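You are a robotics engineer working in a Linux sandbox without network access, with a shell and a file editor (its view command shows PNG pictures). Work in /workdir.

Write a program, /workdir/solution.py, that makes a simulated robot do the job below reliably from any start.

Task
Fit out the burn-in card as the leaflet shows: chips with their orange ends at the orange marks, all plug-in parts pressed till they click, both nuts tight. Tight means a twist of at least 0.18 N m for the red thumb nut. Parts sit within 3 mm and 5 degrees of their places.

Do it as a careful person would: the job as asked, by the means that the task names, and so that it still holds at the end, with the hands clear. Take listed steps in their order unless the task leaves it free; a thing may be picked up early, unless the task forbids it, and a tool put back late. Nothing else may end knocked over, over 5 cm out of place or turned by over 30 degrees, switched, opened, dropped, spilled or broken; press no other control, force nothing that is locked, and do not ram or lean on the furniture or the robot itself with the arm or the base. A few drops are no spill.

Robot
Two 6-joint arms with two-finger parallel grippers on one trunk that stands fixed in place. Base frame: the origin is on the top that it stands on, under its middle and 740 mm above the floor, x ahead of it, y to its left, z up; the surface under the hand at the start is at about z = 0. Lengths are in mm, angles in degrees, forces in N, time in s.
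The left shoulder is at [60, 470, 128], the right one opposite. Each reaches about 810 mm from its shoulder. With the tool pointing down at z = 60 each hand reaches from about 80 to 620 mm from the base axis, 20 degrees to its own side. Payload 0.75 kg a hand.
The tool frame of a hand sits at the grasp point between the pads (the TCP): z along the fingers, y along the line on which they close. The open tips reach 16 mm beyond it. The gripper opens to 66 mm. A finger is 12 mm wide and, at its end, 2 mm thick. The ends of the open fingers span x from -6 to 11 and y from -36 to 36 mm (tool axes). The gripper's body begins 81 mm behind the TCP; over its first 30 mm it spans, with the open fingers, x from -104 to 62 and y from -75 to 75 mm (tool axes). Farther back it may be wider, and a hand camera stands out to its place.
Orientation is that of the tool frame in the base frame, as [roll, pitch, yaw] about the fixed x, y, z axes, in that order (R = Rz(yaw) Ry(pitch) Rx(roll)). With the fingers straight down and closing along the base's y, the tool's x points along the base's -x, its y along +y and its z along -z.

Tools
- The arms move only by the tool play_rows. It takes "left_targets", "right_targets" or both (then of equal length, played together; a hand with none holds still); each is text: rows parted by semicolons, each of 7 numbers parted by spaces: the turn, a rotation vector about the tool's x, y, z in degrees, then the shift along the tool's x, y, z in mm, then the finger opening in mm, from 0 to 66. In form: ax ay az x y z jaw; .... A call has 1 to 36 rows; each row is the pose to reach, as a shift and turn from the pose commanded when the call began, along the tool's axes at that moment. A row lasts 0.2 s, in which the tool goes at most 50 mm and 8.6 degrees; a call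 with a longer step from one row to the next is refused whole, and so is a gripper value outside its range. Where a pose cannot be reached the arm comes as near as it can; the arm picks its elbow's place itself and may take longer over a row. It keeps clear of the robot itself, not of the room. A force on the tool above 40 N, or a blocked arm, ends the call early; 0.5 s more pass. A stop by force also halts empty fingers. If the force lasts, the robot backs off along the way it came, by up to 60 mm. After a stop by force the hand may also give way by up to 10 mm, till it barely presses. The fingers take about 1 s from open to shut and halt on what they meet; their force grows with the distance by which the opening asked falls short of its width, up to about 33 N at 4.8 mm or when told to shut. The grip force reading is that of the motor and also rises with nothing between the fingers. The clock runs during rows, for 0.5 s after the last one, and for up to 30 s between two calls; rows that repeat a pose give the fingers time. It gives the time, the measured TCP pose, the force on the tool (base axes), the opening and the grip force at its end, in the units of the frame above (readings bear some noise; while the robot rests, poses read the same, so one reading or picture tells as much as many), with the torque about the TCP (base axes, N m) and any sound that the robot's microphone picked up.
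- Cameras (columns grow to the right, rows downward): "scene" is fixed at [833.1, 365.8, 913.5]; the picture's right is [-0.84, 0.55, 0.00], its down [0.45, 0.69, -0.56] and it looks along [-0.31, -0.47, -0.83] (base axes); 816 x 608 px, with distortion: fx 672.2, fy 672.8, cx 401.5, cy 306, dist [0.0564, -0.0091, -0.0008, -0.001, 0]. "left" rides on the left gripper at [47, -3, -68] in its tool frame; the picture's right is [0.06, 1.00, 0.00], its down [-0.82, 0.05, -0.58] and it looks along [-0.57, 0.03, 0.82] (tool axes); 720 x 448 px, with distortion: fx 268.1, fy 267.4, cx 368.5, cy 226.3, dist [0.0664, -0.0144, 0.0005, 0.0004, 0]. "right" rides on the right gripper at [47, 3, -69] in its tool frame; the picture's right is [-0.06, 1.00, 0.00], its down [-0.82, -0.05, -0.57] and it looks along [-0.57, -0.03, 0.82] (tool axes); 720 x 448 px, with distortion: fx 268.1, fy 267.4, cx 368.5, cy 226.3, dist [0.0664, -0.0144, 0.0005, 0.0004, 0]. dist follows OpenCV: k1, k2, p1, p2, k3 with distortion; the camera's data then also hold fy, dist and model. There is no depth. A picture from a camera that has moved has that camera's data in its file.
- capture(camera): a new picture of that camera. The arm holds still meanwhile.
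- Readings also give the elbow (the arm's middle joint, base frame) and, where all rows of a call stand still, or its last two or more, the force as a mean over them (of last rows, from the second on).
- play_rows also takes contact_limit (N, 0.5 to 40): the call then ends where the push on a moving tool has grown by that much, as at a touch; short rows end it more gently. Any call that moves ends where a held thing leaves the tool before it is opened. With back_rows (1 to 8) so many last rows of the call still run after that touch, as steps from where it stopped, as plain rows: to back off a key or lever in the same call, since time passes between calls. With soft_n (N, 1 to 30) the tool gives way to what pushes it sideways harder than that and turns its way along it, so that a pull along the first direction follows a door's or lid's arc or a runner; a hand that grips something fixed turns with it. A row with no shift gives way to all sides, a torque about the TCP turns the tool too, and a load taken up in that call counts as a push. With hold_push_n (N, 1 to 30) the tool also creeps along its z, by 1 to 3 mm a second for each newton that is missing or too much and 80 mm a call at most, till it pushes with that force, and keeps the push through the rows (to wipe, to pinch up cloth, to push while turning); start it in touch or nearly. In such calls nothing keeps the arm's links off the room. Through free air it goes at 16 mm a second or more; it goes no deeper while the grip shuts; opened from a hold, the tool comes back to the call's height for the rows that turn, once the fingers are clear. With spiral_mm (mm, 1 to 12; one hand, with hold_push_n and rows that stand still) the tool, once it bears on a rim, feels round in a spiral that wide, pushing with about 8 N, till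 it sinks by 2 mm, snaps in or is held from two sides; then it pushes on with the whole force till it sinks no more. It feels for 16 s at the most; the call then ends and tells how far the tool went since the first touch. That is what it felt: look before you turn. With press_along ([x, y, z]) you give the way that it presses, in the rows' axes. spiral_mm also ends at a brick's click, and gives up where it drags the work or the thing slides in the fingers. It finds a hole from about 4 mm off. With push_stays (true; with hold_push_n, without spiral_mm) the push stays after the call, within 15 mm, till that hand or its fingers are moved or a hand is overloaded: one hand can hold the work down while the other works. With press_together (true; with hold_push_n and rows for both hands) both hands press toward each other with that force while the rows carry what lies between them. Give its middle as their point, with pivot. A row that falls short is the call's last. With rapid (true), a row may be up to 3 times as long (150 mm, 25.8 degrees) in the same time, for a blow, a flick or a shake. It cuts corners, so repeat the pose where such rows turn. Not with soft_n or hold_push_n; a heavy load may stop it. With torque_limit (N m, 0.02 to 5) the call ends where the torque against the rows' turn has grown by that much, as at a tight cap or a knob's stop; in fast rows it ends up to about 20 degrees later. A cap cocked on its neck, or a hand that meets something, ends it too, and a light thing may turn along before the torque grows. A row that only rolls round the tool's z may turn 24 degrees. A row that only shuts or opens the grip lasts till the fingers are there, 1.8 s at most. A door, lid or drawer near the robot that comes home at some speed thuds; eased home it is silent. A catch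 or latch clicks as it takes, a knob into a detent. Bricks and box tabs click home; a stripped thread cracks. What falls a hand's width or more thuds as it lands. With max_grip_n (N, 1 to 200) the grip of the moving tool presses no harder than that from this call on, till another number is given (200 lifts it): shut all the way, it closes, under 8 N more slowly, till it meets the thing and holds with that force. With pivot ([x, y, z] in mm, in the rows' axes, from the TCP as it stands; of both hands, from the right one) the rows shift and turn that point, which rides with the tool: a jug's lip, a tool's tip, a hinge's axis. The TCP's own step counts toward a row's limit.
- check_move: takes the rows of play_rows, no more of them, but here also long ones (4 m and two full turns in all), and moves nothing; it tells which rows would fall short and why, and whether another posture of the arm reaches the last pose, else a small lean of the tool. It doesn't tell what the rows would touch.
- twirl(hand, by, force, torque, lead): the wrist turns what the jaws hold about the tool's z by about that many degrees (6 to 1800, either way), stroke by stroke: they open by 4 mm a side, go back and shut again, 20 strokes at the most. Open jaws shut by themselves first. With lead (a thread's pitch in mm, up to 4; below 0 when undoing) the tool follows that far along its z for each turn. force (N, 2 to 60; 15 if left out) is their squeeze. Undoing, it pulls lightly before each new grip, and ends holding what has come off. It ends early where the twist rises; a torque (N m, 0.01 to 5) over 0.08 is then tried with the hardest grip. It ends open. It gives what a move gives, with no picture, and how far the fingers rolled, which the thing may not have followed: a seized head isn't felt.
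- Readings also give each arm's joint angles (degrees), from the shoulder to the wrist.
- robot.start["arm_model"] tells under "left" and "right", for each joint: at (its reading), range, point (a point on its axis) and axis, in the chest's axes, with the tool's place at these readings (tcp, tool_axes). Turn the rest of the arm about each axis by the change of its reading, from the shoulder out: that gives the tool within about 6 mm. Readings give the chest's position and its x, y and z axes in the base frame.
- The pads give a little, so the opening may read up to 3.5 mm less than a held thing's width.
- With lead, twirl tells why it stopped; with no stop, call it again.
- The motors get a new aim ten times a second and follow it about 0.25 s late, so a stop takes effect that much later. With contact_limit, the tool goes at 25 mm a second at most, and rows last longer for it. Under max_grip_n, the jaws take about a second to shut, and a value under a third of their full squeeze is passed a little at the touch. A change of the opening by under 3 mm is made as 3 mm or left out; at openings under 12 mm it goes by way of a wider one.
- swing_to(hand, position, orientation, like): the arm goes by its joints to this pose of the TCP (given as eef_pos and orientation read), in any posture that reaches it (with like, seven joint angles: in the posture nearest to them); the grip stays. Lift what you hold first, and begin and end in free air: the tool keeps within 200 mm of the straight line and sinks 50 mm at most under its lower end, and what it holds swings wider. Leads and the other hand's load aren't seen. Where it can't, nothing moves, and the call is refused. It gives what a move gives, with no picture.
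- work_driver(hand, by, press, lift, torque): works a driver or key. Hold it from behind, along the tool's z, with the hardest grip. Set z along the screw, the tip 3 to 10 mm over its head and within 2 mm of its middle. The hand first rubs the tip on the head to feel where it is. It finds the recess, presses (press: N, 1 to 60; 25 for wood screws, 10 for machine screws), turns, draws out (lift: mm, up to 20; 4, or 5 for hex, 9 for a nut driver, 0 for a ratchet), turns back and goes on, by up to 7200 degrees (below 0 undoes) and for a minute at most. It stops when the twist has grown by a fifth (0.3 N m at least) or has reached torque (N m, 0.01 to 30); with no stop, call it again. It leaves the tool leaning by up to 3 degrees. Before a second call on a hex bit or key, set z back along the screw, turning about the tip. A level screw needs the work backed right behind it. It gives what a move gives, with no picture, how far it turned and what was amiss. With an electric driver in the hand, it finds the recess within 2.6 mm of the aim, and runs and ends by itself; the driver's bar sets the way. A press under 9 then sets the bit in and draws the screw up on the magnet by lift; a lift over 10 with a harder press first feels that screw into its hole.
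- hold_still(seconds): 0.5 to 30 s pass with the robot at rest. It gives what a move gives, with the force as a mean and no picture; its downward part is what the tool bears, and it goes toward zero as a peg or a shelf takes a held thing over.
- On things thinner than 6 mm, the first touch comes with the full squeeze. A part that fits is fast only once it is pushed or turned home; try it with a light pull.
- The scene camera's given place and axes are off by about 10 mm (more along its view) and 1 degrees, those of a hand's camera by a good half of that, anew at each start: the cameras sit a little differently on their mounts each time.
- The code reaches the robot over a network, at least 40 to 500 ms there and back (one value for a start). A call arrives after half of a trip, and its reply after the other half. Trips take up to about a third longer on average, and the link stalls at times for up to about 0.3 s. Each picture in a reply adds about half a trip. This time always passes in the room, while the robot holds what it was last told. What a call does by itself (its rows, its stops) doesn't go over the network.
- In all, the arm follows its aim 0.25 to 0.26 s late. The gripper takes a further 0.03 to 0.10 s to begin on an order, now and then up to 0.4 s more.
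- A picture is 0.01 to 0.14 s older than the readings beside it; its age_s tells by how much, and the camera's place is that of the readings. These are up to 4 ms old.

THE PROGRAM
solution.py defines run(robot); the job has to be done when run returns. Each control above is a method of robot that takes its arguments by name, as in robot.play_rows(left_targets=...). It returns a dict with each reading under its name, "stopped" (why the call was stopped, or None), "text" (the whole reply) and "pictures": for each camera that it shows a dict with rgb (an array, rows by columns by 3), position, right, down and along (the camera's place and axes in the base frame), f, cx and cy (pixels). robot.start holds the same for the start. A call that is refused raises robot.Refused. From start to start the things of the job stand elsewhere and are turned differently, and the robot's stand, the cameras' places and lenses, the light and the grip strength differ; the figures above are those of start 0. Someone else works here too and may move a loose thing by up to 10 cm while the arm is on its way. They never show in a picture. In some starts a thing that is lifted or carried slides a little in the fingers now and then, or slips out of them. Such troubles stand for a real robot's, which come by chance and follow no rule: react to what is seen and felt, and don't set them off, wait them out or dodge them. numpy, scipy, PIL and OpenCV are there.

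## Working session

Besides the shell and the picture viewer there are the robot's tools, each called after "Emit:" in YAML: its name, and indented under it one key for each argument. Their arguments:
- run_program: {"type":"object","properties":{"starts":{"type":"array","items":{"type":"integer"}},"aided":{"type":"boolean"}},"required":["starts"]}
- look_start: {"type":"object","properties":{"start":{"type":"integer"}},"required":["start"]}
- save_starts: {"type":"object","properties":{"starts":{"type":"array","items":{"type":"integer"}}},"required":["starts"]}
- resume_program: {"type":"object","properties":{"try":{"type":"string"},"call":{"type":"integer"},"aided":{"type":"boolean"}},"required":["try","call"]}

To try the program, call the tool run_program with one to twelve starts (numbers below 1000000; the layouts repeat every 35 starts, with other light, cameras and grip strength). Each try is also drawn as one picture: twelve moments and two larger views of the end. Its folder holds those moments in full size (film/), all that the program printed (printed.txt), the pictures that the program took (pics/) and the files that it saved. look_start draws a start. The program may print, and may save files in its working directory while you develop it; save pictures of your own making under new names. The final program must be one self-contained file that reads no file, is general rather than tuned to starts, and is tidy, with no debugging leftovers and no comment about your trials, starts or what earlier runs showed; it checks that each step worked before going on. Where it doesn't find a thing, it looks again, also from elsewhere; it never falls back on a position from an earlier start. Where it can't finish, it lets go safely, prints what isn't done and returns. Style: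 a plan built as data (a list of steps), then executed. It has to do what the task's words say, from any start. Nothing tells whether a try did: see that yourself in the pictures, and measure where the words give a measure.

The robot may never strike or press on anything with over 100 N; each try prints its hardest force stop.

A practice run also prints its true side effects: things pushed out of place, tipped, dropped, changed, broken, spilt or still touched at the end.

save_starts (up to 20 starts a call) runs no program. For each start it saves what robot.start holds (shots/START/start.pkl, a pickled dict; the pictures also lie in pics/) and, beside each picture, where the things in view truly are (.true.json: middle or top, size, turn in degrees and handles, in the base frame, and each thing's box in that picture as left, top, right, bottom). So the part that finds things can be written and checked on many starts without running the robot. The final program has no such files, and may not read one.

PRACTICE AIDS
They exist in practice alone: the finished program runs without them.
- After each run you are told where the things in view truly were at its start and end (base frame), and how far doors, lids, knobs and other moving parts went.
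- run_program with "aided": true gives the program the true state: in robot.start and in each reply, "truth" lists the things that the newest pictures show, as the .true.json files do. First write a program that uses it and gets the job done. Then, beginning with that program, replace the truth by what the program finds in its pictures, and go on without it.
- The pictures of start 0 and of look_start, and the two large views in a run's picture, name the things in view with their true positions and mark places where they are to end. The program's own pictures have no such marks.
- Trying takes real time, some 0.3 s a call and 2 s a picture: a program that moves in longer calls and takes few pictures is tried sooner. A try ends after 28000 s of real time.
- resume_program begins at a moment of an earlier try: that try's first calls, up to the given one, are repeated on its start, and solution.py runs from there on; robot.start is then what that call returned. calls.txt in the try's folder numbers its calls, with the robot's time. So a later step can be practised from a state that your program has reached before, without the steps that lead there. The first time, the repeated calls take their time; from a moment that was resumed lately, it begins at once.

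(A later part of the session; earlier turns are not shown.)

```bash
cd /workdir && wc -l src/* dev/* tools/* && cat src/00_head.py src/10_geom.py src/20_kin.py src/30_view.py
```

```text
   17 src/00_head.py
   90 src/10_geom.py
   51 src/20_kin.py
  202 src/30_view.py
   48 src/40_card.py
  101 src/42_parts.py
   66 src/45_hand.py
   61 src/50_calibration.py
   37 src/55_space.py
  187 src/60_arm.py
  127 src/65_room.py
  135 src/68_finding.py
  123 src/80_bench.py
   32 dev/spy.py
   30 dev/survey.py
   73 tools/ba.py
   17 tools/ba2.py
   35 tools/base0.py
   18 tools/base1.py
   36 tools/cal.py
   21 tools/cal2.py
   24 tools/cal3.py
   17 tools/cal8.py
   23 tools/det.py
    8 tools/ed.py
   24 tools/fing.py
   45 tools/fing2.py
   26 tools/geo.py
   29 tools/grip.py
   55 tools/k.py
   20 tools/kin0.py
   24 tools/lib.py
   14 tools/t.py
   10 tools/t2.py
   23 tools/t3.py
 1849 total
"""Fits out the burn-in card: chips, heat sinks, clamp bar, thumb nuts and plug-in parts.

The card's known shape calibrates the arms and the cameras. Parts are found by colour and
measured by fitting boxes to their edges. A planner chooses hands and grasps, and turns or
passes on a part by way of the table where one grasp will not do.

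Lengths are in mm, angles in degrees, and poses are 4 x 4 matrices in the base frame.
"""
import copy
import itertools
from dataclasses import dataclass, field

import cv2
import numpy as np
from scipy.optimize import least_squares
from scipy.spatial.transform import Rotation


# ---------------------------------------------------------------- geometry

X, Y, Z = np.eye(3)
CORNERS = np.array(list(itertools.product((-.5, .5), repeat=3)))


def unit(v):
    return v / np.maximum(np.linalg.norm(v, axis=-1, keepdims=True), 1e-12)


def shift(x, y=None, z=None):
    """Pose(s) of a pure translation, from a vector or from three numbers."""
    v = np.asarray(x if y is None else (x, y, z), float)
    pose = np.zeros(v.shape[:-1] + (4, 4)) + np.eye(4)
    pose[..., :3, 3] = v
    return pose


def turn(axis, angle):
    """Pose(s) of a turn about axis 0, 1 or 2."""
    a = np.radians(np.asarray(angle, float))
    i, j = (axis + 1) % 3, (axis + 2) % 3
    pose = np.zeros(a.shape + (4, 4)) + np.eye(4)
    pose[..., i, i] = pose[..., j, j] = np.cos(a)
    pose[..., j, i] = np.sin(a)
    pose[..., i, j] = -np.sin(a)
    return pose


def twist(v):
    """Pose(s) from a shift and a rotation vector, six numbers each."""
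    v = np.asarray(v, float)
    pose = shift(v[..., :3])
    pose[..., :3, :3] = Rotation.from_rotvec(v[..., 3:], degrees=True).as_matrix()
    return pose


def untwist(pose):
    turned = Rotation.from_matrix(pose[..., :3, :3]).as_rotvec(degrees=True)
    return np.concatenate([pose[..., :3, 3], turned], -1)


def frame(x, y, z, origin=(0, 0, 0)):
    pose = shift(origin)
    pose[:3, :3] = Rotation.from_matrix(np.column_stack([x, y, z])).as_matrix()
    return pose


def inv(pose):
    out = np.zeros(pose.shape) + np.eye(4)
    out[..., :3, :3] = np.swapaxes(pose[..., :3, :3], -1, -2)
    out[..., :3, 3] = -(out[..., :3, :3] @ pose[..., :3, 3:])[..., 0]
    return out


def carry(pose, points):
    """Points moved by one pose, or by each pose of a stack."""
    points = np.asarray(points, float)
    if pose.ndim == 2:
        return points @ pose[:3, :3].T + pose[:3, 3]
    return points @ np.swapaxes(pose[..., :3, :3], -1, -2) + pose[..., None, :3, 3]


def nudge(pose, v):
    """The pose shifted, and turned about its own origin, along the base axes."""
    out = twist(v) @ shift(-pose[:3, 3]) @ pose
    out[..., :3, 3] += pose[:3, 3]
    return out


def offset(pose, other):
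    """The nudge that brings a pose to the other one."""
    v = untwist(other @ inv(pose))
    v[..., :3] = other[..., :3, 3] - pose[..., :3, 3]
    return v


def apart(pose, other):
    """Distance and angle between two poses."""
    v = offset(pose, other)
    return np.linalg.norm(v[..., :3], axis=-1), np.linalg.norm(v[..., 3:], axis=-1)


def heading(v):
    return np.degrees(np.arctan2(v[..., 1], v[..., 0]))


DOWN = turn(1, 180)


# ---------------------------------------------------------------- kinematics

JOINT_AXES = (2, 1, 1, 2, 1, 2)
LINKS = shift([(0, 0, 0), (59.55, 0, 300), (0, 0, 200), (0, 0, 100), (0, 0, 0), (0, 0, 199.75)])
JOINT_LOW = np.array([-100, -40, 19, -150, 8, -170.])
JOINT_HIGH = np.array([100, 68, 160, 150, 122, 170.])


def joint_frames(shoulder, q):
    """The frame of each joint after its turn, and last that of the tool."""
    pose, frames = shift(shoulder), []
    for k, axis in enumerate(JOINT_AXES):
        frames.append(pose @ turn(axis, q[..., k]))
        pose = frames[-1] @ LINKS[k]
    return frames + [pose]


def forward(shoulder, q):
    return joint_frames(shoulder, q)[-1]


def inverse(shoulder, tool):
    """Joint angles (elbow up, wrist unflipped) for tool pose(s); NaN where out of reach."""
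    wrist = (tool @ inv(LINKS[5]))[..., :3, 3] - shoulder
    upper, fore = np.linalg.norm(LINKS[1, :3, 3]), LINKS[2, 2, 3] + LINKS[3, 2, 3]
    crook = np.arctan2(LINKS[1, 0, 3], LINKS[1, 2, 3])
    span = np.linalg.norm(wrist, axis=-1)
    with np.errstate(invalid="ignore"):
        lift = np.arccos((upper ** 2 + span ** 2 - fore ** 2) / (2 * upper * span))
        bend = np.arccos((span ** 2 - upper ** 2 - fore ** 2) / (2 * upper * fore))
    q = [heading(wrist), np.degrees(np.arccos(wrist[..., 2] / span) - lift - crook), np.degrees(bend + crook)]
    rest = inv(turn(2, q[0]) @ turn(1, q[1] + q[2])) @ tool
    q += [heading(rest[..., :3, 2]), np.degrees(np.arccos(np.clip(rest[..., 2, 2], -1, 1))),
          np.degrees(np.arctan2(rest[..., 2, 1], -rest[..., 2, 0]))]
    return np.stack(q, -1)


def within_limits(q, margin=0.):
    return ((q >= JOINT_LOW + margin) & (q <= JOINT_HIGH - margin)).all(-1)


def jacobian(shoulder, q):
    """The tool's nudge for one degree of each joint, as columns."""
    return offset(forward(shoulder, q), forward(shoulder, q + .01 * np.eye(6))).T / .01


def joints_near(shoulder, q, tool):
    """Refines coarse joint angles by the finer reading of the tool's pose."""
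    slopes = jacobian(shoulder, q)
    return q + slopes.T @ np.linalg.solve(slopes @ slopes.T + .05 * np.eye(6), offset(forward(shoulder, q), tool))

# ---------------------------------------------------------------- pictures and edges


def ramp(value, low, high):
    return np.clip((value - low) / (high - low), 0, 1)


def colour_maps(rgb):
    """How much each pixel looks like each colour, from 0 to 100. The beige table sets the white balance."""
    logs = np.log(rgb + 8)
    u, v = logs[..., 0] - logs[..., 1], logs[..., 2] - logs[..., 1]
    table = (np.abs(u - .02) < .08) & (np.abs(v + .13) < .08) & (rgb[..., 1] > 130)
    if table.sum() > 5000:
        u, v = u - np.median(u[table]) + .02, v - np.median(v[table]) - .13
    hue, strength, light = np.degrees(np.arctan2(v, u)), np.hypot(u, v), rgb.max(2)
    bluish = (v + .13 - u + .02) / .63  # 0 on the table, 1 on a tray
    plain = ramp(np.abs(u + v + .08), .2, .12) * ramp(bluish, .1, .2) * ramp(bluish, .8, .62)
    dark = ramp(light, 90, 55) * ramp(strength, .65, .45)
    maps = {"red": ramp(strength, .2, .45) * ramp(np.abs(hue), 36, 24),
            "orange": ramp(strength, .35, .6) * ramp(np.abs(hue + 54), 22, 15),
            "yellow": ramp(strength, .3, .55) * ramp(np.abs(hue + 87), 19, 12),
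            "blue": ramp(v, .32, .48) * ramp(v + .5 * u, .14, .24) * ramp(u, 0, -.15),
            "drab": np.maximum(dark, plain),
            "dark": ramp(light, 130, 90),
            "chip": np.maximum(ramp(bluish, .8, .5) * ramp(u, -.25, -.15), dark)}
    return {name: (100 * value).astype(np.uint8) for name, value in maps.items()}


class View:
    """A picture with its lens and the best known pose of its camera."""

    def __init__(self, picture):
        self.rgb = np.ascontiguousarray(picture["rgb"][..., :3])
        self.smooth = cv2.GaussianBlur(self.rgb.astype(np.float32), (0, 0), .7)
        self.free = np.ones(self.rgb.shape[:2], np.uint8)
        self.pose = frame(picture["right"], picture["down"], picture["along"], picture["position"])
        self.focal = np.array([picture["f"], picture.get("fy", picture["f"])], float)
        self.centre = np.array([picture["cx"], picture["cy"]], float)
        self.dist = np.array(picture.get("dist", np.zeros(5)), float)
        self.q = self.opening = None  # of the arm that carries the camera
        self.colours = {}

    @property
    def eye(self):
        return self.pose[:3, 3]

    def project(self, points):
        """Pixels of points; those far outside the field of view stay outside the picture."""
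        local = carry(inv(self.pose), points)
        plane = local[..., :2] / np.maximum(local[..., 2:], 1e-3)
        x, y = plane[..., 0], plane[..., 1]
        k1, k2, p1, p2, k3 = self.dist
        r2 = np.minimum(x * x + y * y, 3.)
        x, y = np.clip(x, -1.7, 1.7), np.clip(y, -1.7, 1.7)
        skew = np.stack([2 * p1 * x * y + p2 * (r2 + 2 * x * x), p1 * (r2 + 2 * y * y) + 2 * p2 * x * y], -1)
        bent = plane * (1 + r2 * (k1 + r2 * (k2 + r2 * k3)))[..., None] + skew
        return np.clip(bent * self.focal + self.centre, -2e4, 2e4)

    def rays(self, pixels):
        plane = (np.asarray(pixels, float) - self.centre) / self.focal
        plane = cv2.undistortPoints(plane.reshape(-1, 1, 2), np.eye(3), self.dist).reshape(plane.shape)
        return np.concatenate([plane, np.ones(plane.shape[:-1] + (1,))], -1) @ self.pose[:3, :3].T

    def at_height(self, pixels, z):
        rays = self.rays(pixels)
        return self.eye + rays * ((z - self.eye[2]) / np.minimum(rays[..., 2:], -1e-3))

    def sample(self, pixels, image=None, nearest=False):
        image = self.smooth if image is None else image
        grid = np.asarray(pixels, np.float32)
        flat = grid.reshape(-1, grid.shape[-2] if grid.ndim > 1 else 1, 2)
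        out = cv2.remap(image, flat, None, cv2.INTER_NEAREST if nearest else cv2.INTER_LINEAR)
        return out.reshape(grid.shape[:-1] + image.shape[2:])

    def shows(self, points):
        return self.sample(self.project(points), self.free, nearest=True) > 0

    def unmasked(self, pose):
        view = copy.copy(self)
        view.pose, view.free = pose, np.ones_like(self.free)
        return view

    def without(self, solids):
        """The same picture with the pixels of these solids left out."""
        view = copy.copy(self)
        view.free = self.free.copy()
        for solid in solids:
            if carry(inv(self.pose), solid)[:, 2].min() > 5:
                cv2.fillConvexPoly(view.free, self.outline(solid), 0, shift=4)
        return view

    def likeness(self, colour):
        if not self.colours:
            self.colours.update(colour_maps(self.smooth))
        return self.colours[colour]

    def tinted(self, colour):
        """The same picture in grey, bright where it has that colour."""
        view = copy.copy(self)
        view.smooth = cv2.cvtColor(self.likeness(colour), cv2.COLOR_GRAY2RGB).astype(np.float32)
        return view

    def outline(self, points):
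        """Convex outline of points, in sixteenths of a pixel."""
        return cv2.convexHull(np.round(self.project(points) * 16).astype(np.int32))


@dataclass
class Edges:
    """Points on a model's edges. Where `tint` is set, that mix of colours falls towards `outward`."""
    points: np.ndarray
    along: np.ndarray
    outward: np.ndarray
    tint: np.ndarray

    @staticmethod
    def line(start, end, outward, count, tint=(0, 0, 0), trim=.85):
        start, end = np.asarray(start, float), np.asarray(end, float)
        steps = .5 + trim * ((np.arange(count) + .5) / count - .5)
        rows = [np.tile(np.asarray(v, float), (count, 1)) for v in (unit(end - start), outward, tint)]
        return Edges(start + steps[:, None] * (end - start), *rows)

    @staticmethod
    def join(pieces):
        return Edges(*(np.concatenate(c) for c in zip(*((e.points, e.along, e.outward, e.tint) for e in pieces))))

    def moved(self, pose):
        spin = pose[:3, :3].T
        return Edges(carry(pose, self.points), self.along @ spin, self.outward @ spin, self.tint)

    def only(self, keep):
        return Edges(self.points[keep], self.along[keep], self.outward[keep], self.tint[keep])


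def seek_edges(view, edges, radius):
    """Searches across each edge point. Gives image normals, offsets in pixels, strengths and visibility."""
    pixels = view.project(edges.points)
    along = unit(view.project(edges.points + .3 * edges.along) - pixels)
    normal = along[:, ::-1] * (-1, 1)
    normal *= np.where(((view.project(edges.points + .3 * edges.outward) - pixels) * normal).sum(1) < 0, -1, 1)[:, None]
    steps = np.arange(-radius - 1, radius + 1.01, .5)
    across = pixels[:, None] + normal[:, None] * steps[:, None]
    profile = sum(view.sample(across + k * along[:, None]) for k in (-1.5, 0, 1.5)) / 3
    free = view.sample(across, view.free, nearest=True) > 0
    fall = profile[:, :-2] - profile[:, 2:]
    response = np.where(edges.tint.any(1)[:, None], (fall * edges.tint[:, None]).sum(2), np.linalg.norm(fall, axis=2))
    before, peak, after = response[:, :-2], response[:, 1:-1], response[:, 2:]
    steps = steps[2:-2]
    score = np.where((peak >= before) & (peak >= after) & free[:, :-4] & free[:, 4:], peak, 0)
    best = np.arange(len(pixels)), (score * np.exp(-.5 * (steps / radius) ** 2)).argmax(1)
    curve = np.minimum(before[best] - 2 * peak[best] + after[best], -1e-6)
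    found = steps[best[1]] + np.clip(.25 * (before[best] - after[best]) / curve, -.5, .5)
    middle = len(steps) // 2 + 2
    return normal, found, score[best], free[:, middle - 2:middle + 3].all(1)


@dataclass
class Fit:
    pose: np.ndarray
    information: np.ndarray
    hits: int
    seen: int

    @property
    def share(self):
        return self.hits / max(self.seen, 1)


def fit_edges(views, model, pose, spread, radii, least=3., prior=None):
    """Fits the pose of a model, given as model(eye) -> Edges in its own frame, to pictures.

    `spread` tells how far each of the six nudges from `prior` (the start, if left out) is likely to go.
    """
    prior = pose if prior is None else prior
    stiffness = np.diag(1 / np.asarray(spread, float) ** 2) if np.ndim(spread) == 1 else np.linalg.inv(spread)
    information, hits, seen = np.zeros((6, 6)), 0, 0
    for radius in radii:
        rows, gaps, seen = [np.zeros((0, 6))], [np.zeros(0)], 0
        for view in views:
            edges = model(carry(inv(pose), view.eye)).moved(pose)
            edges = edges.only(view.shows(edges.points)) if len(edges.points) else edges
            if not len(edges.points):
                continue
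            normal, found, strength, visible = seek_edges(view, edges, radius)
            good = visible & (strength > least)
            points = edges.points[good]
            slope = view.project(points[:, None] + .05 * np.eye(3)) - view.project(points)[:, None]
            slope = (slope * normal[good][:, None]).sum(2) / .05
            rows.append(np.hstack([slope, np.radians(np.cross(points - pose[:3, 3], slope))]))
            gaps.append(found[good])
            seen += visible.sum()
        rows, gaps = np.vstack(rows), np.concatenate(gaps)
        strayed, step, noise = offset(prior, pose), np.zeros(6), max(.5, radius / 4)
        for _ in range(5):
            weights = 1 / (noise ** 2 + (gaps - rows @ step) ** 2)
            information = rows.T @ (rows * weights[:, None])
            step = np.linalg.solve(information + stiffness, rows.T @ (weights * gaps) - stiffness @ strayed)
        pose = nudge(pose, step)
        hits = int((np.abs(gaps - rows @ step) < .8).sum())
    return Fit(pose, information, hits, int(seen))
```

```bash
cd /workdir && cat src/40_card.py src/42_parts.py src/45_hand.py src/50_calibration.py src/55_space.py
```

```text
# ---------------------------------------------------------------- the card

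BOARD_Z = 21.8
BOARD_SIZE = (185., 264.5)
CARD_SIZE = (190., 270., BOARD_Z)
STUD_TOP = 91.8
STUDS = {"S1": (-55., -118.), "S2": (-55., 118.)}
CHANNELS = (-75., -25., 25., 75.)
# Sockets by name: middle (x, y), outer size (x, y) and height, in the card's frame.
SOCKETS = {
    **{f"U{k + 1}": (-55., y, 42., 34., 5.7) for k, y in enumerate(CHANNELS)},
    **{f"R{k + 1}": (8., y, 36., 26., 8.6) for k, y in enumerate(CHANNELS)},
    "F1": (64., -100., 21., 32., 8.6), "F2": (64., -58., 21., 32., 8.6),
    "J1": (64., -8., 32., 21., 8.6), "J2": (64., 34., 32., 21., 8.6),
    "K1": (64., 94., 30., 38., 8.6),
}
WHITE, BLACK, ORANGE, GREEN = (.5, 0, .5), (0, -1, 0), (1, -.5, -.5), (-1, 1, 0)


def rectangle(x, y, z, length, width, counts, tint):
    """The four sides of a level rectangle, each as (outward, middle, edges)."""
    for outward, count in zip((X, -X, Y, -Y), counts):
        middle = np.array([x, y, z]) + outward * (length / 2, width / 2, 0)
        half = np.cross(Z, outward) * (length / 2, width / 2, 0)
        yield outward, middle, Edges.line(middle - half, middle + half, outward, count, tint)


def card_outline():
    """All edges of the card, and for each point on which side of its wall the eye has to be (0: any)."""
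    pieces = []
    for name, (x, y, length, width, height) in SOCKETS.items():
        black = name.startswith("U")
        top = rectangle(x, y, BOARD_Z + height, length, width, [4] * 4, BLACK if black else WHITE)
        pieces += [(e, -1 if black else 0) for _, _, e in top]
        if black:
            pieces += [(e, 1) for _, _, e in rectangle(x, y, BOARD_Z, length, width, [4] * 4, BLACK)]
            pieces += [(e, 0) for _, _, e in rectangle(-30.3, y, BOARD_Z, 5.5, 30.5, [3, 0, 1, 1], ORANGE)]
    pieces += [(e, 0) for _, _, e in rectangle(0, 0, BOARD_Z, *BOARD_SIZE, [24, 24, 18, 18], GREEN)]
    return Edges.join([e for e, _ in pieces]), np.concatenate([np.full(len(e.points), s) for e, s in pieces])


CARD_EDGES, CARD_EDGE_SIDES = card_outline()


def card_edges(eye):
    return CARD_EDGES.only(CARD_EDGE_SIDES * ((eye - CARD_EDGES.points) * CARD_EDGES.outward).sum(1) >= 0)



# ---------------------------------------------------------------- the parts

TURNS = np.array([frame(x, y, np.cross(x, y)) for x, y in itertools.product(np.vstack([np.eye(3), -np.eye(3)]), repeat=2)
                  if x @ y == 0])


def block(pose, size):
    return carry(pose, CORNERS * size)


class Kind:
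    """A kind of part: a prism about its z, which points up once it is fitted.

    Marks are level patches (x, y, z, length, width, colour). `labelled` says that the top differs from the foot.
    Drab kinds are told apart by `shade`, the log of their brightness against the ground.
    """

    def __init__(self, name, colour, size, count, sides=4, bevel=0., marks=(), labelled=True, halves=2, shade=None):
        self.name, self.colour, self.size, self.count = name, colour, np.array(size, float), count
        self.sides, self.marks, self.labelled, self.shade = sides, marks, labelled, shade
        angles = np.arange(sides) * 360 / sides
        normals = carry(turn(2, angles), [X])[:, 0]
        ring = carry(turn(2, angles + 180 / sides), [X])[:, 0] / np.cos(np.pi / sides)
        tops, feet = ((ring + way * Z) * (self.size - bevel) / 2 for way in (1, -1))
        self.corners = np.vstack([tops, feet])
        lines = [line for k in range(sides) for line in (
            (tops[k - 1], tops[k], Z, normals[k]), (feet[k - 1], feet[k], -Z, normals[k]),
            (feet[k], tops[k], normals[k], normals[(k + 1) % sides]))]
        counts = [int(np.clip(np.linalg.norm(b - a) / 4.5, 2, 24)) for a, b, _, _ in lines]
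        self.rims = Edges.join([Edges.line(a, b, m + n, count) for (a, b, m, n), count in zip(lines, counts)])
        self.rim_faces = np.repeat([line[2:] for line in lines], counts, 0)
        self.details = [edges for x, y, z, length, width, _ in marks
                        for _, _, edges in rectangle(x, y, z, length, width, [3] * 4, (0, 0, 0))]
        # Turns that leave the outline as it is, and those after which the part fits its place just as well.
        self.lookalikes = TURNS[np.abs(np.abs(TURNS[:, :3, :3]) @ self.size - self.size).max(1) < 2.5]
        self.equals = turn(2, np.arange(halves) * 360 / halves)
        if not labelled:
            self.equals = np.vstack([self.equals, self.equals @ turn(0, 180)])

    def facing(self, eyes):
        """For each rim point, the cosines under which its two faces are seen."""
        return (unit(eyes[..., None, :] - self.rims.points)[..., None, :] * self.rim_faces).sum(-1)

    def silhouette(self, eye):
        facing = self.facing(eye)
        edges = self.rims.only(facing.prod(1) < 0)
        edges.tint = np.full_like(edges.tint, 1 / 3)
        return edges

    def edges(self, eye, details=True):
        facing = self.facing(eye)
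        creases = (facing.min(1) > .25) & (np.abs((self.rim_faces[:, 0] * self.rim_faces[:, 1]).sum(1)) < .1)
        seen = [self.rims.only((facing.prod(1) < 0) | creases)]
        return Edges.join(seen + [e for e in self.details if details and unit(eye - e.points[0])[2] > .3])

    def rests(self):
        """The distinct ways to lie on a level top, as turns."""
        ways = []
        for way in TURNS:
            twins = self.equals if self.colour == "chip" else self.lookalikes
            if not any(np.allclose((way @ twin)[2, :3], old[2, :3]) for twin in twins for old in ways):
                ways.append(way)
        return np.array(ways)

    def solid(self, pose):
        crown = [block(pose @ shift(x, y, z), (length, width, 0)) for x, y, z, length, width, _ in self.marks]
        return np.concatenate([carry(pose, self.corners), *crown], -2)

    def set_on(self, poses, height):
        """The poses, raised or lowered till the part's lowest point is at that height."""
        return shift((height - self.solid(poses)[..., 2].min(-1))[..., None] * Z) @ poses


CHIP = Kind("chip", "chip", (34, 26, 12), 4, halves=1,
            marks=((-2, 0, 9, 18, 18, "dark"), (13.7, 0, 6, 6.6, 26, "orange")))
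SINK = Kind("heat sink", "drab", (44, 36, 28), 4, shade=-1.3)
BAR = Kind("clamp bar", "drab", (262, 20, 10), 1, shade=.15, labelled=False)
NUT = Kind("thumb nut", "red", (29, 29, 12), 2, sides=12, labelled=False, halves=12)
YELLOW_LOAD = Kind("yellow load module", "yellow", (28, 18, 28), 1, bevel=.35)
RED_LOAD = Kind("red load module", "red", (28, 18, 28), 1, bevel=.35)
WHITE_LOAD = Kind("white load module", "drab", (28, 18, 28), 1, bevel=.35, shade=.22)
BLUE_LOAD = Kind("blue load module", "blue", (28, 18, 28), 1, bevel=.35)
FUSE = Kind("fuse holder", "orange", (24, 13, 26), 2, bevel=.35, labelled=False)
RELAY = Kind("relay", "drab", (30, 22, 30), 1, bevel=.35, shade=-.12)
PLUG = Kind("shorting plug", "drab", (24, 13, 26), 2, bevel=.35, shade=-1.)
KINDS = [BAR, CHIP, SINK, NUT, YELLOW_LOAD, RED_LOAD, WHITE_LOAD, BLUE_LOAD, FUSE, RELAY, PLUG]


@dataclass(eq=False)
class Part:
    """`views` show the part where it lies now. Till it is `oriented`, any lookalike of its pose may be the true one."""
    kind: Kind
    pose: np.ndarray
    views: list = field(default_factory=list)
    oriented: bool = False
    fitted: bool = False

    def solid(self):
        return self.kind.solid(self.pose)


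# ---------------------------------------------------------------- the hand

OPEN = 66.
TIP = np.array([3.4, 0, 16.5])
# Each finger as its camera sees it, y counted outward from the pad: knuckle, tip (three corners), inner rim.
FINGER_OUTLINES = {
    -1: np.array([(15.9, 18.9, -22), (8., 2.4, 16.5), (8., -.2, 16.5), (-1.5, -.3, 16.5), (-20.1, 4.9, -35)]),
    1: np.array([(16.5, 18.5, -22), (8.5, 1.4, 16.9), (8.5, .3, 16.9), (-1.2, .1, 16.3), (-19.8, 5.4, -35)]),
}
# Sections through a finger: z, least and greatest x, thickness.
FINGER_SECTIONS = ((16.5, -1.5, 8.3, 2.3), (11, -3.5, 9.5, 5), (5.5, -5.5, 10.5, 7.5), (0, -7, 11.5, 10),
                   (-8, -10.5, 13, 13), (-16, -14, 15, 16.5), (-25, -18, 17, 20), (-35, -22, 20, 24),
                   (-47, -27, 25, 29), (-60, -30, 28, 29))
HAND_BODY = np.array(
    [(x, y, z) for x, z in ((-40, -105), (-40, -76), (-17, -76), (6, -76), (28, -76), (28, -105))
     for y in np.linspace(-77, 77, 8)]
    + [(x, y, z) for x, z in ((42, -68), (59, -73), (60, -96)) for y in (-12, 12)]
    + [(x, y, z) for x, z in ((-60, -105), (-80, -98), (-96, -89), (-107, -106), (-118, -124)) for y in (-22, 0, 22)])
# The line of sight that runs just clear of the fingertips, as a frame whose z points along it.
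SIGHT = shift(47, 0, -68) @ turn(1, -18)


def finger_outline(side, opening):
    return (FINGER_OUTLINES[side] + (0, opening / 2, 0)) * (1, side, 1)


def finger_edges(opening):
    pieces, dark = [], (-.33,) * 3
    for side in (-1, 1):
        knuckle, outer, inner, lower, rim = finger_outline(side, opening)
        pieces += [Edges.line(outer, knuckle, (1, side, 1), 14, dark, .9),
                   Edges.line(inner, lower, (0, -side, .5), 5, dark, .7),
                   Edges.line(lower, rim, (-.5, -side, 0), 14, dark, .9)]
    return Edges.join(pieces)


def mask_fingers(view, tool, opening, margin):
    """Marks the pixels that the hand itself takes up."""
    view.free[:4] = 0
    for side in (-1, 1):
        pixels = view.project(carry(tool, finger_outline(side, opening)))
        below = pixels[-1] + 600 * unit(pixels[-1] - pixels[-2])
        beside = pixels[0] + (600 * side, -10)
        shape = np.round(np.vstack([beside, pixels, below, (beside[0], below[1])])).astype(np.int32)
        cv2.fillPoly(view.free, [shape], 0)
        cv2.polylines(view.free, [shape], True, 0, 2 * margin)


def finger_points(opening, shut=None):
    """Points on the room that the fingers sweep between an opening and a narrower one."""
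    inner = (opening if shut is None else shut) / 2
    points = []
    for z, low, high, thickness in FINGER_SECTIONS:
        outer = opening / 2 + thickness
        points += [(x, outer, z) for x in np.linspace(low, high, 2 + int((high - low) / 12))]
        points += [(x, y, z) for x in (low, high) for y in (inner, (inner + outer) / 2)]
    return np.vstack([points, np.array(points) * (1, -1, 1)])


def link_points(frames):
    """Points along the middle of the upper arm, the forearm and the wrist."""
    return np.concatenate([carry(frames[1], [(0, 0, 130), (0, 0, 190), (0, 0, 250), (0, 0, 300)]),
                           carry(frames[2], [(0, 0, z) for z in (0, 60, 120, 180, 240, 300)]),
                           carry(frames[-1], [(0, 0, -165), (0, 0, -130)])], -2)


# ---------------------------------------------------------------- calibration


class Calibration:
    """How an arm and its camera truly stand: joint offsets, camera mount and base, six numbers each."""
    SPREAD = np.array([.01, 3, 3, 3, 3, 3, 6, 6, 6, .6, .6, .6, 25, 25, 5, .5, .5, 2])
    SCATTER = np.diag([.3, .3, .3, .06, .06, .06]) ** 2

    def __init__(self, shoulder, mount):
        self.shoulder, self.given_mount = shoulder, mount
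        self.values = np.zeros(18)
        self.card_sights, self.finger_sights = [], []

    def base(self, values=None):
        return shift(self.shoulder) @ twist((self.values if values is None else values)[12:])

    def mount(self, values=None):
        return self.given_mount @ twist((self.values if values is None else values)[6:12])

    def frames(self, q):
        base = self.base()
        return [base @ pose for pose in joint_frames(np.zeros(3), q + self.values[:6])]

    def tool(self, q, values=None):
        values = self.values if values is None else values
        return self.base(values) @ forward(np.zeros(3), q + values[:6])

    def joints(self, tool):
        return inverse(np.zeros(3), inv(self.base()) @ tool) - self.values[:6]

    @staticmethod
    def sight(view, fit, scatter):
        """A fit as seen from the camera, with the weights of its errors."""
        weights = np.linalg.inv(np.linalg.cholesky(np.linalg.inv(fit.information + 1e-4 * np.eye(6)) + scatter))
        return inv(view.pose) @ fit.pose, weights

    def add_card(self, q, view, fit, card):
        self.card_sights.append((q, card, *self.sight(view, fit, self.SCATTER)))
        self.solve()

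    def add_fingers(self, view, fit):
        self.finger_sights.append(self.sight(view, fit, self.SCATTER))
        self.solve()

    def solve(self):
        cards = [np.array(column) for column in zip(*self.card_sights)]
        fingers = [np.array(column) for column in zip(*self.finger_sights)]

        def misfits(values):
            out = [values / self.SPREAD]
            if cards:
                q, card, seen, weights = cards
                out.append(weights @ offset(card, self.tool(q, values) @ self.mount(values) @ seen)[..., None])
            if fingers:
                seen, weights = fingers
                out.append(weights @ untwist(self.mount(values) @ seen)[..., None])
            return np.concatenate([part.ravel() for part in out])

        self.values = least_squares(misfits, self.values, loss="soft_l1", f_scale=2., max_nfev=20).x


# ---------------------------------------------------------------- free space


class Space:
    """The table as a map of heights. A solid is the corners of a convex body; it fills all room below its top."""
    ORIGIN = np.array([-250., -950.])
    SHAPE = (1900, 1200)

    def __init__(self, solids, bases=()):
        self.solids, self.bases, self.maps = list(solids), list(bases), {}

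    def heights(self, margin, bases):
        """Tenths of a millimetre, with every solid grown by the margin."""
        if (margin, bases) not in self.maps:
            layers = [(solid[:, 2].max() + up * margin, out * margin, solid)
                      for solid in self.solids + self.bases * bases for up, out in ((.5, 1.), (1., .6))]
            heights = np.full(self.SHAPE, 10 * margin, np.int16)
            for top, out, solid in sorted(layers, key=lambda layer: layer[0]):
                hull = cv2.convexHull(np.round((solid[:, :2] - self.ORIGIN) * 16).astype(np.int32))
                cv2.fillConvexPoly(heights, hull, round(10 * top), shift=4)
                cv2.polylines(heights, [hull], True, round(10 * top), max(1, round(2 * out - 1)), shift=4)
            self.maps[margin, bases] = heights
        return self.maps[margin, bases]

    def above(self, points, margin, bases=True):
        """How high the lowest of each set of points lies over the solids grown by the margin."""
        cells = (points[..., :2] + (.5 - self.ORIGIN)).astype(np.int32)
        rows, columns = cells[..., 1].clip(0, self.SHAPE[0] - 1), cells[..., 0].clip(0, self.SHAPE[1] - 1)
        return (points[..., 2] - self.heights(margin, bases)[rows, columns] / 10).min(-1)

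    def clearance(self, frames, fingers, margin):
        """The same for a whole arm. Its bulkier pieces keep a wider berth than the fingers' points."""
        return np.minimum.reduce([self.above(carry(frames[-1], fingers), margin),
                                  self.above(carry(frames[-1], HAND_BODY), margin + 5),
                                  self.above(link_points(frames), margin + 42, bases=False)])
```

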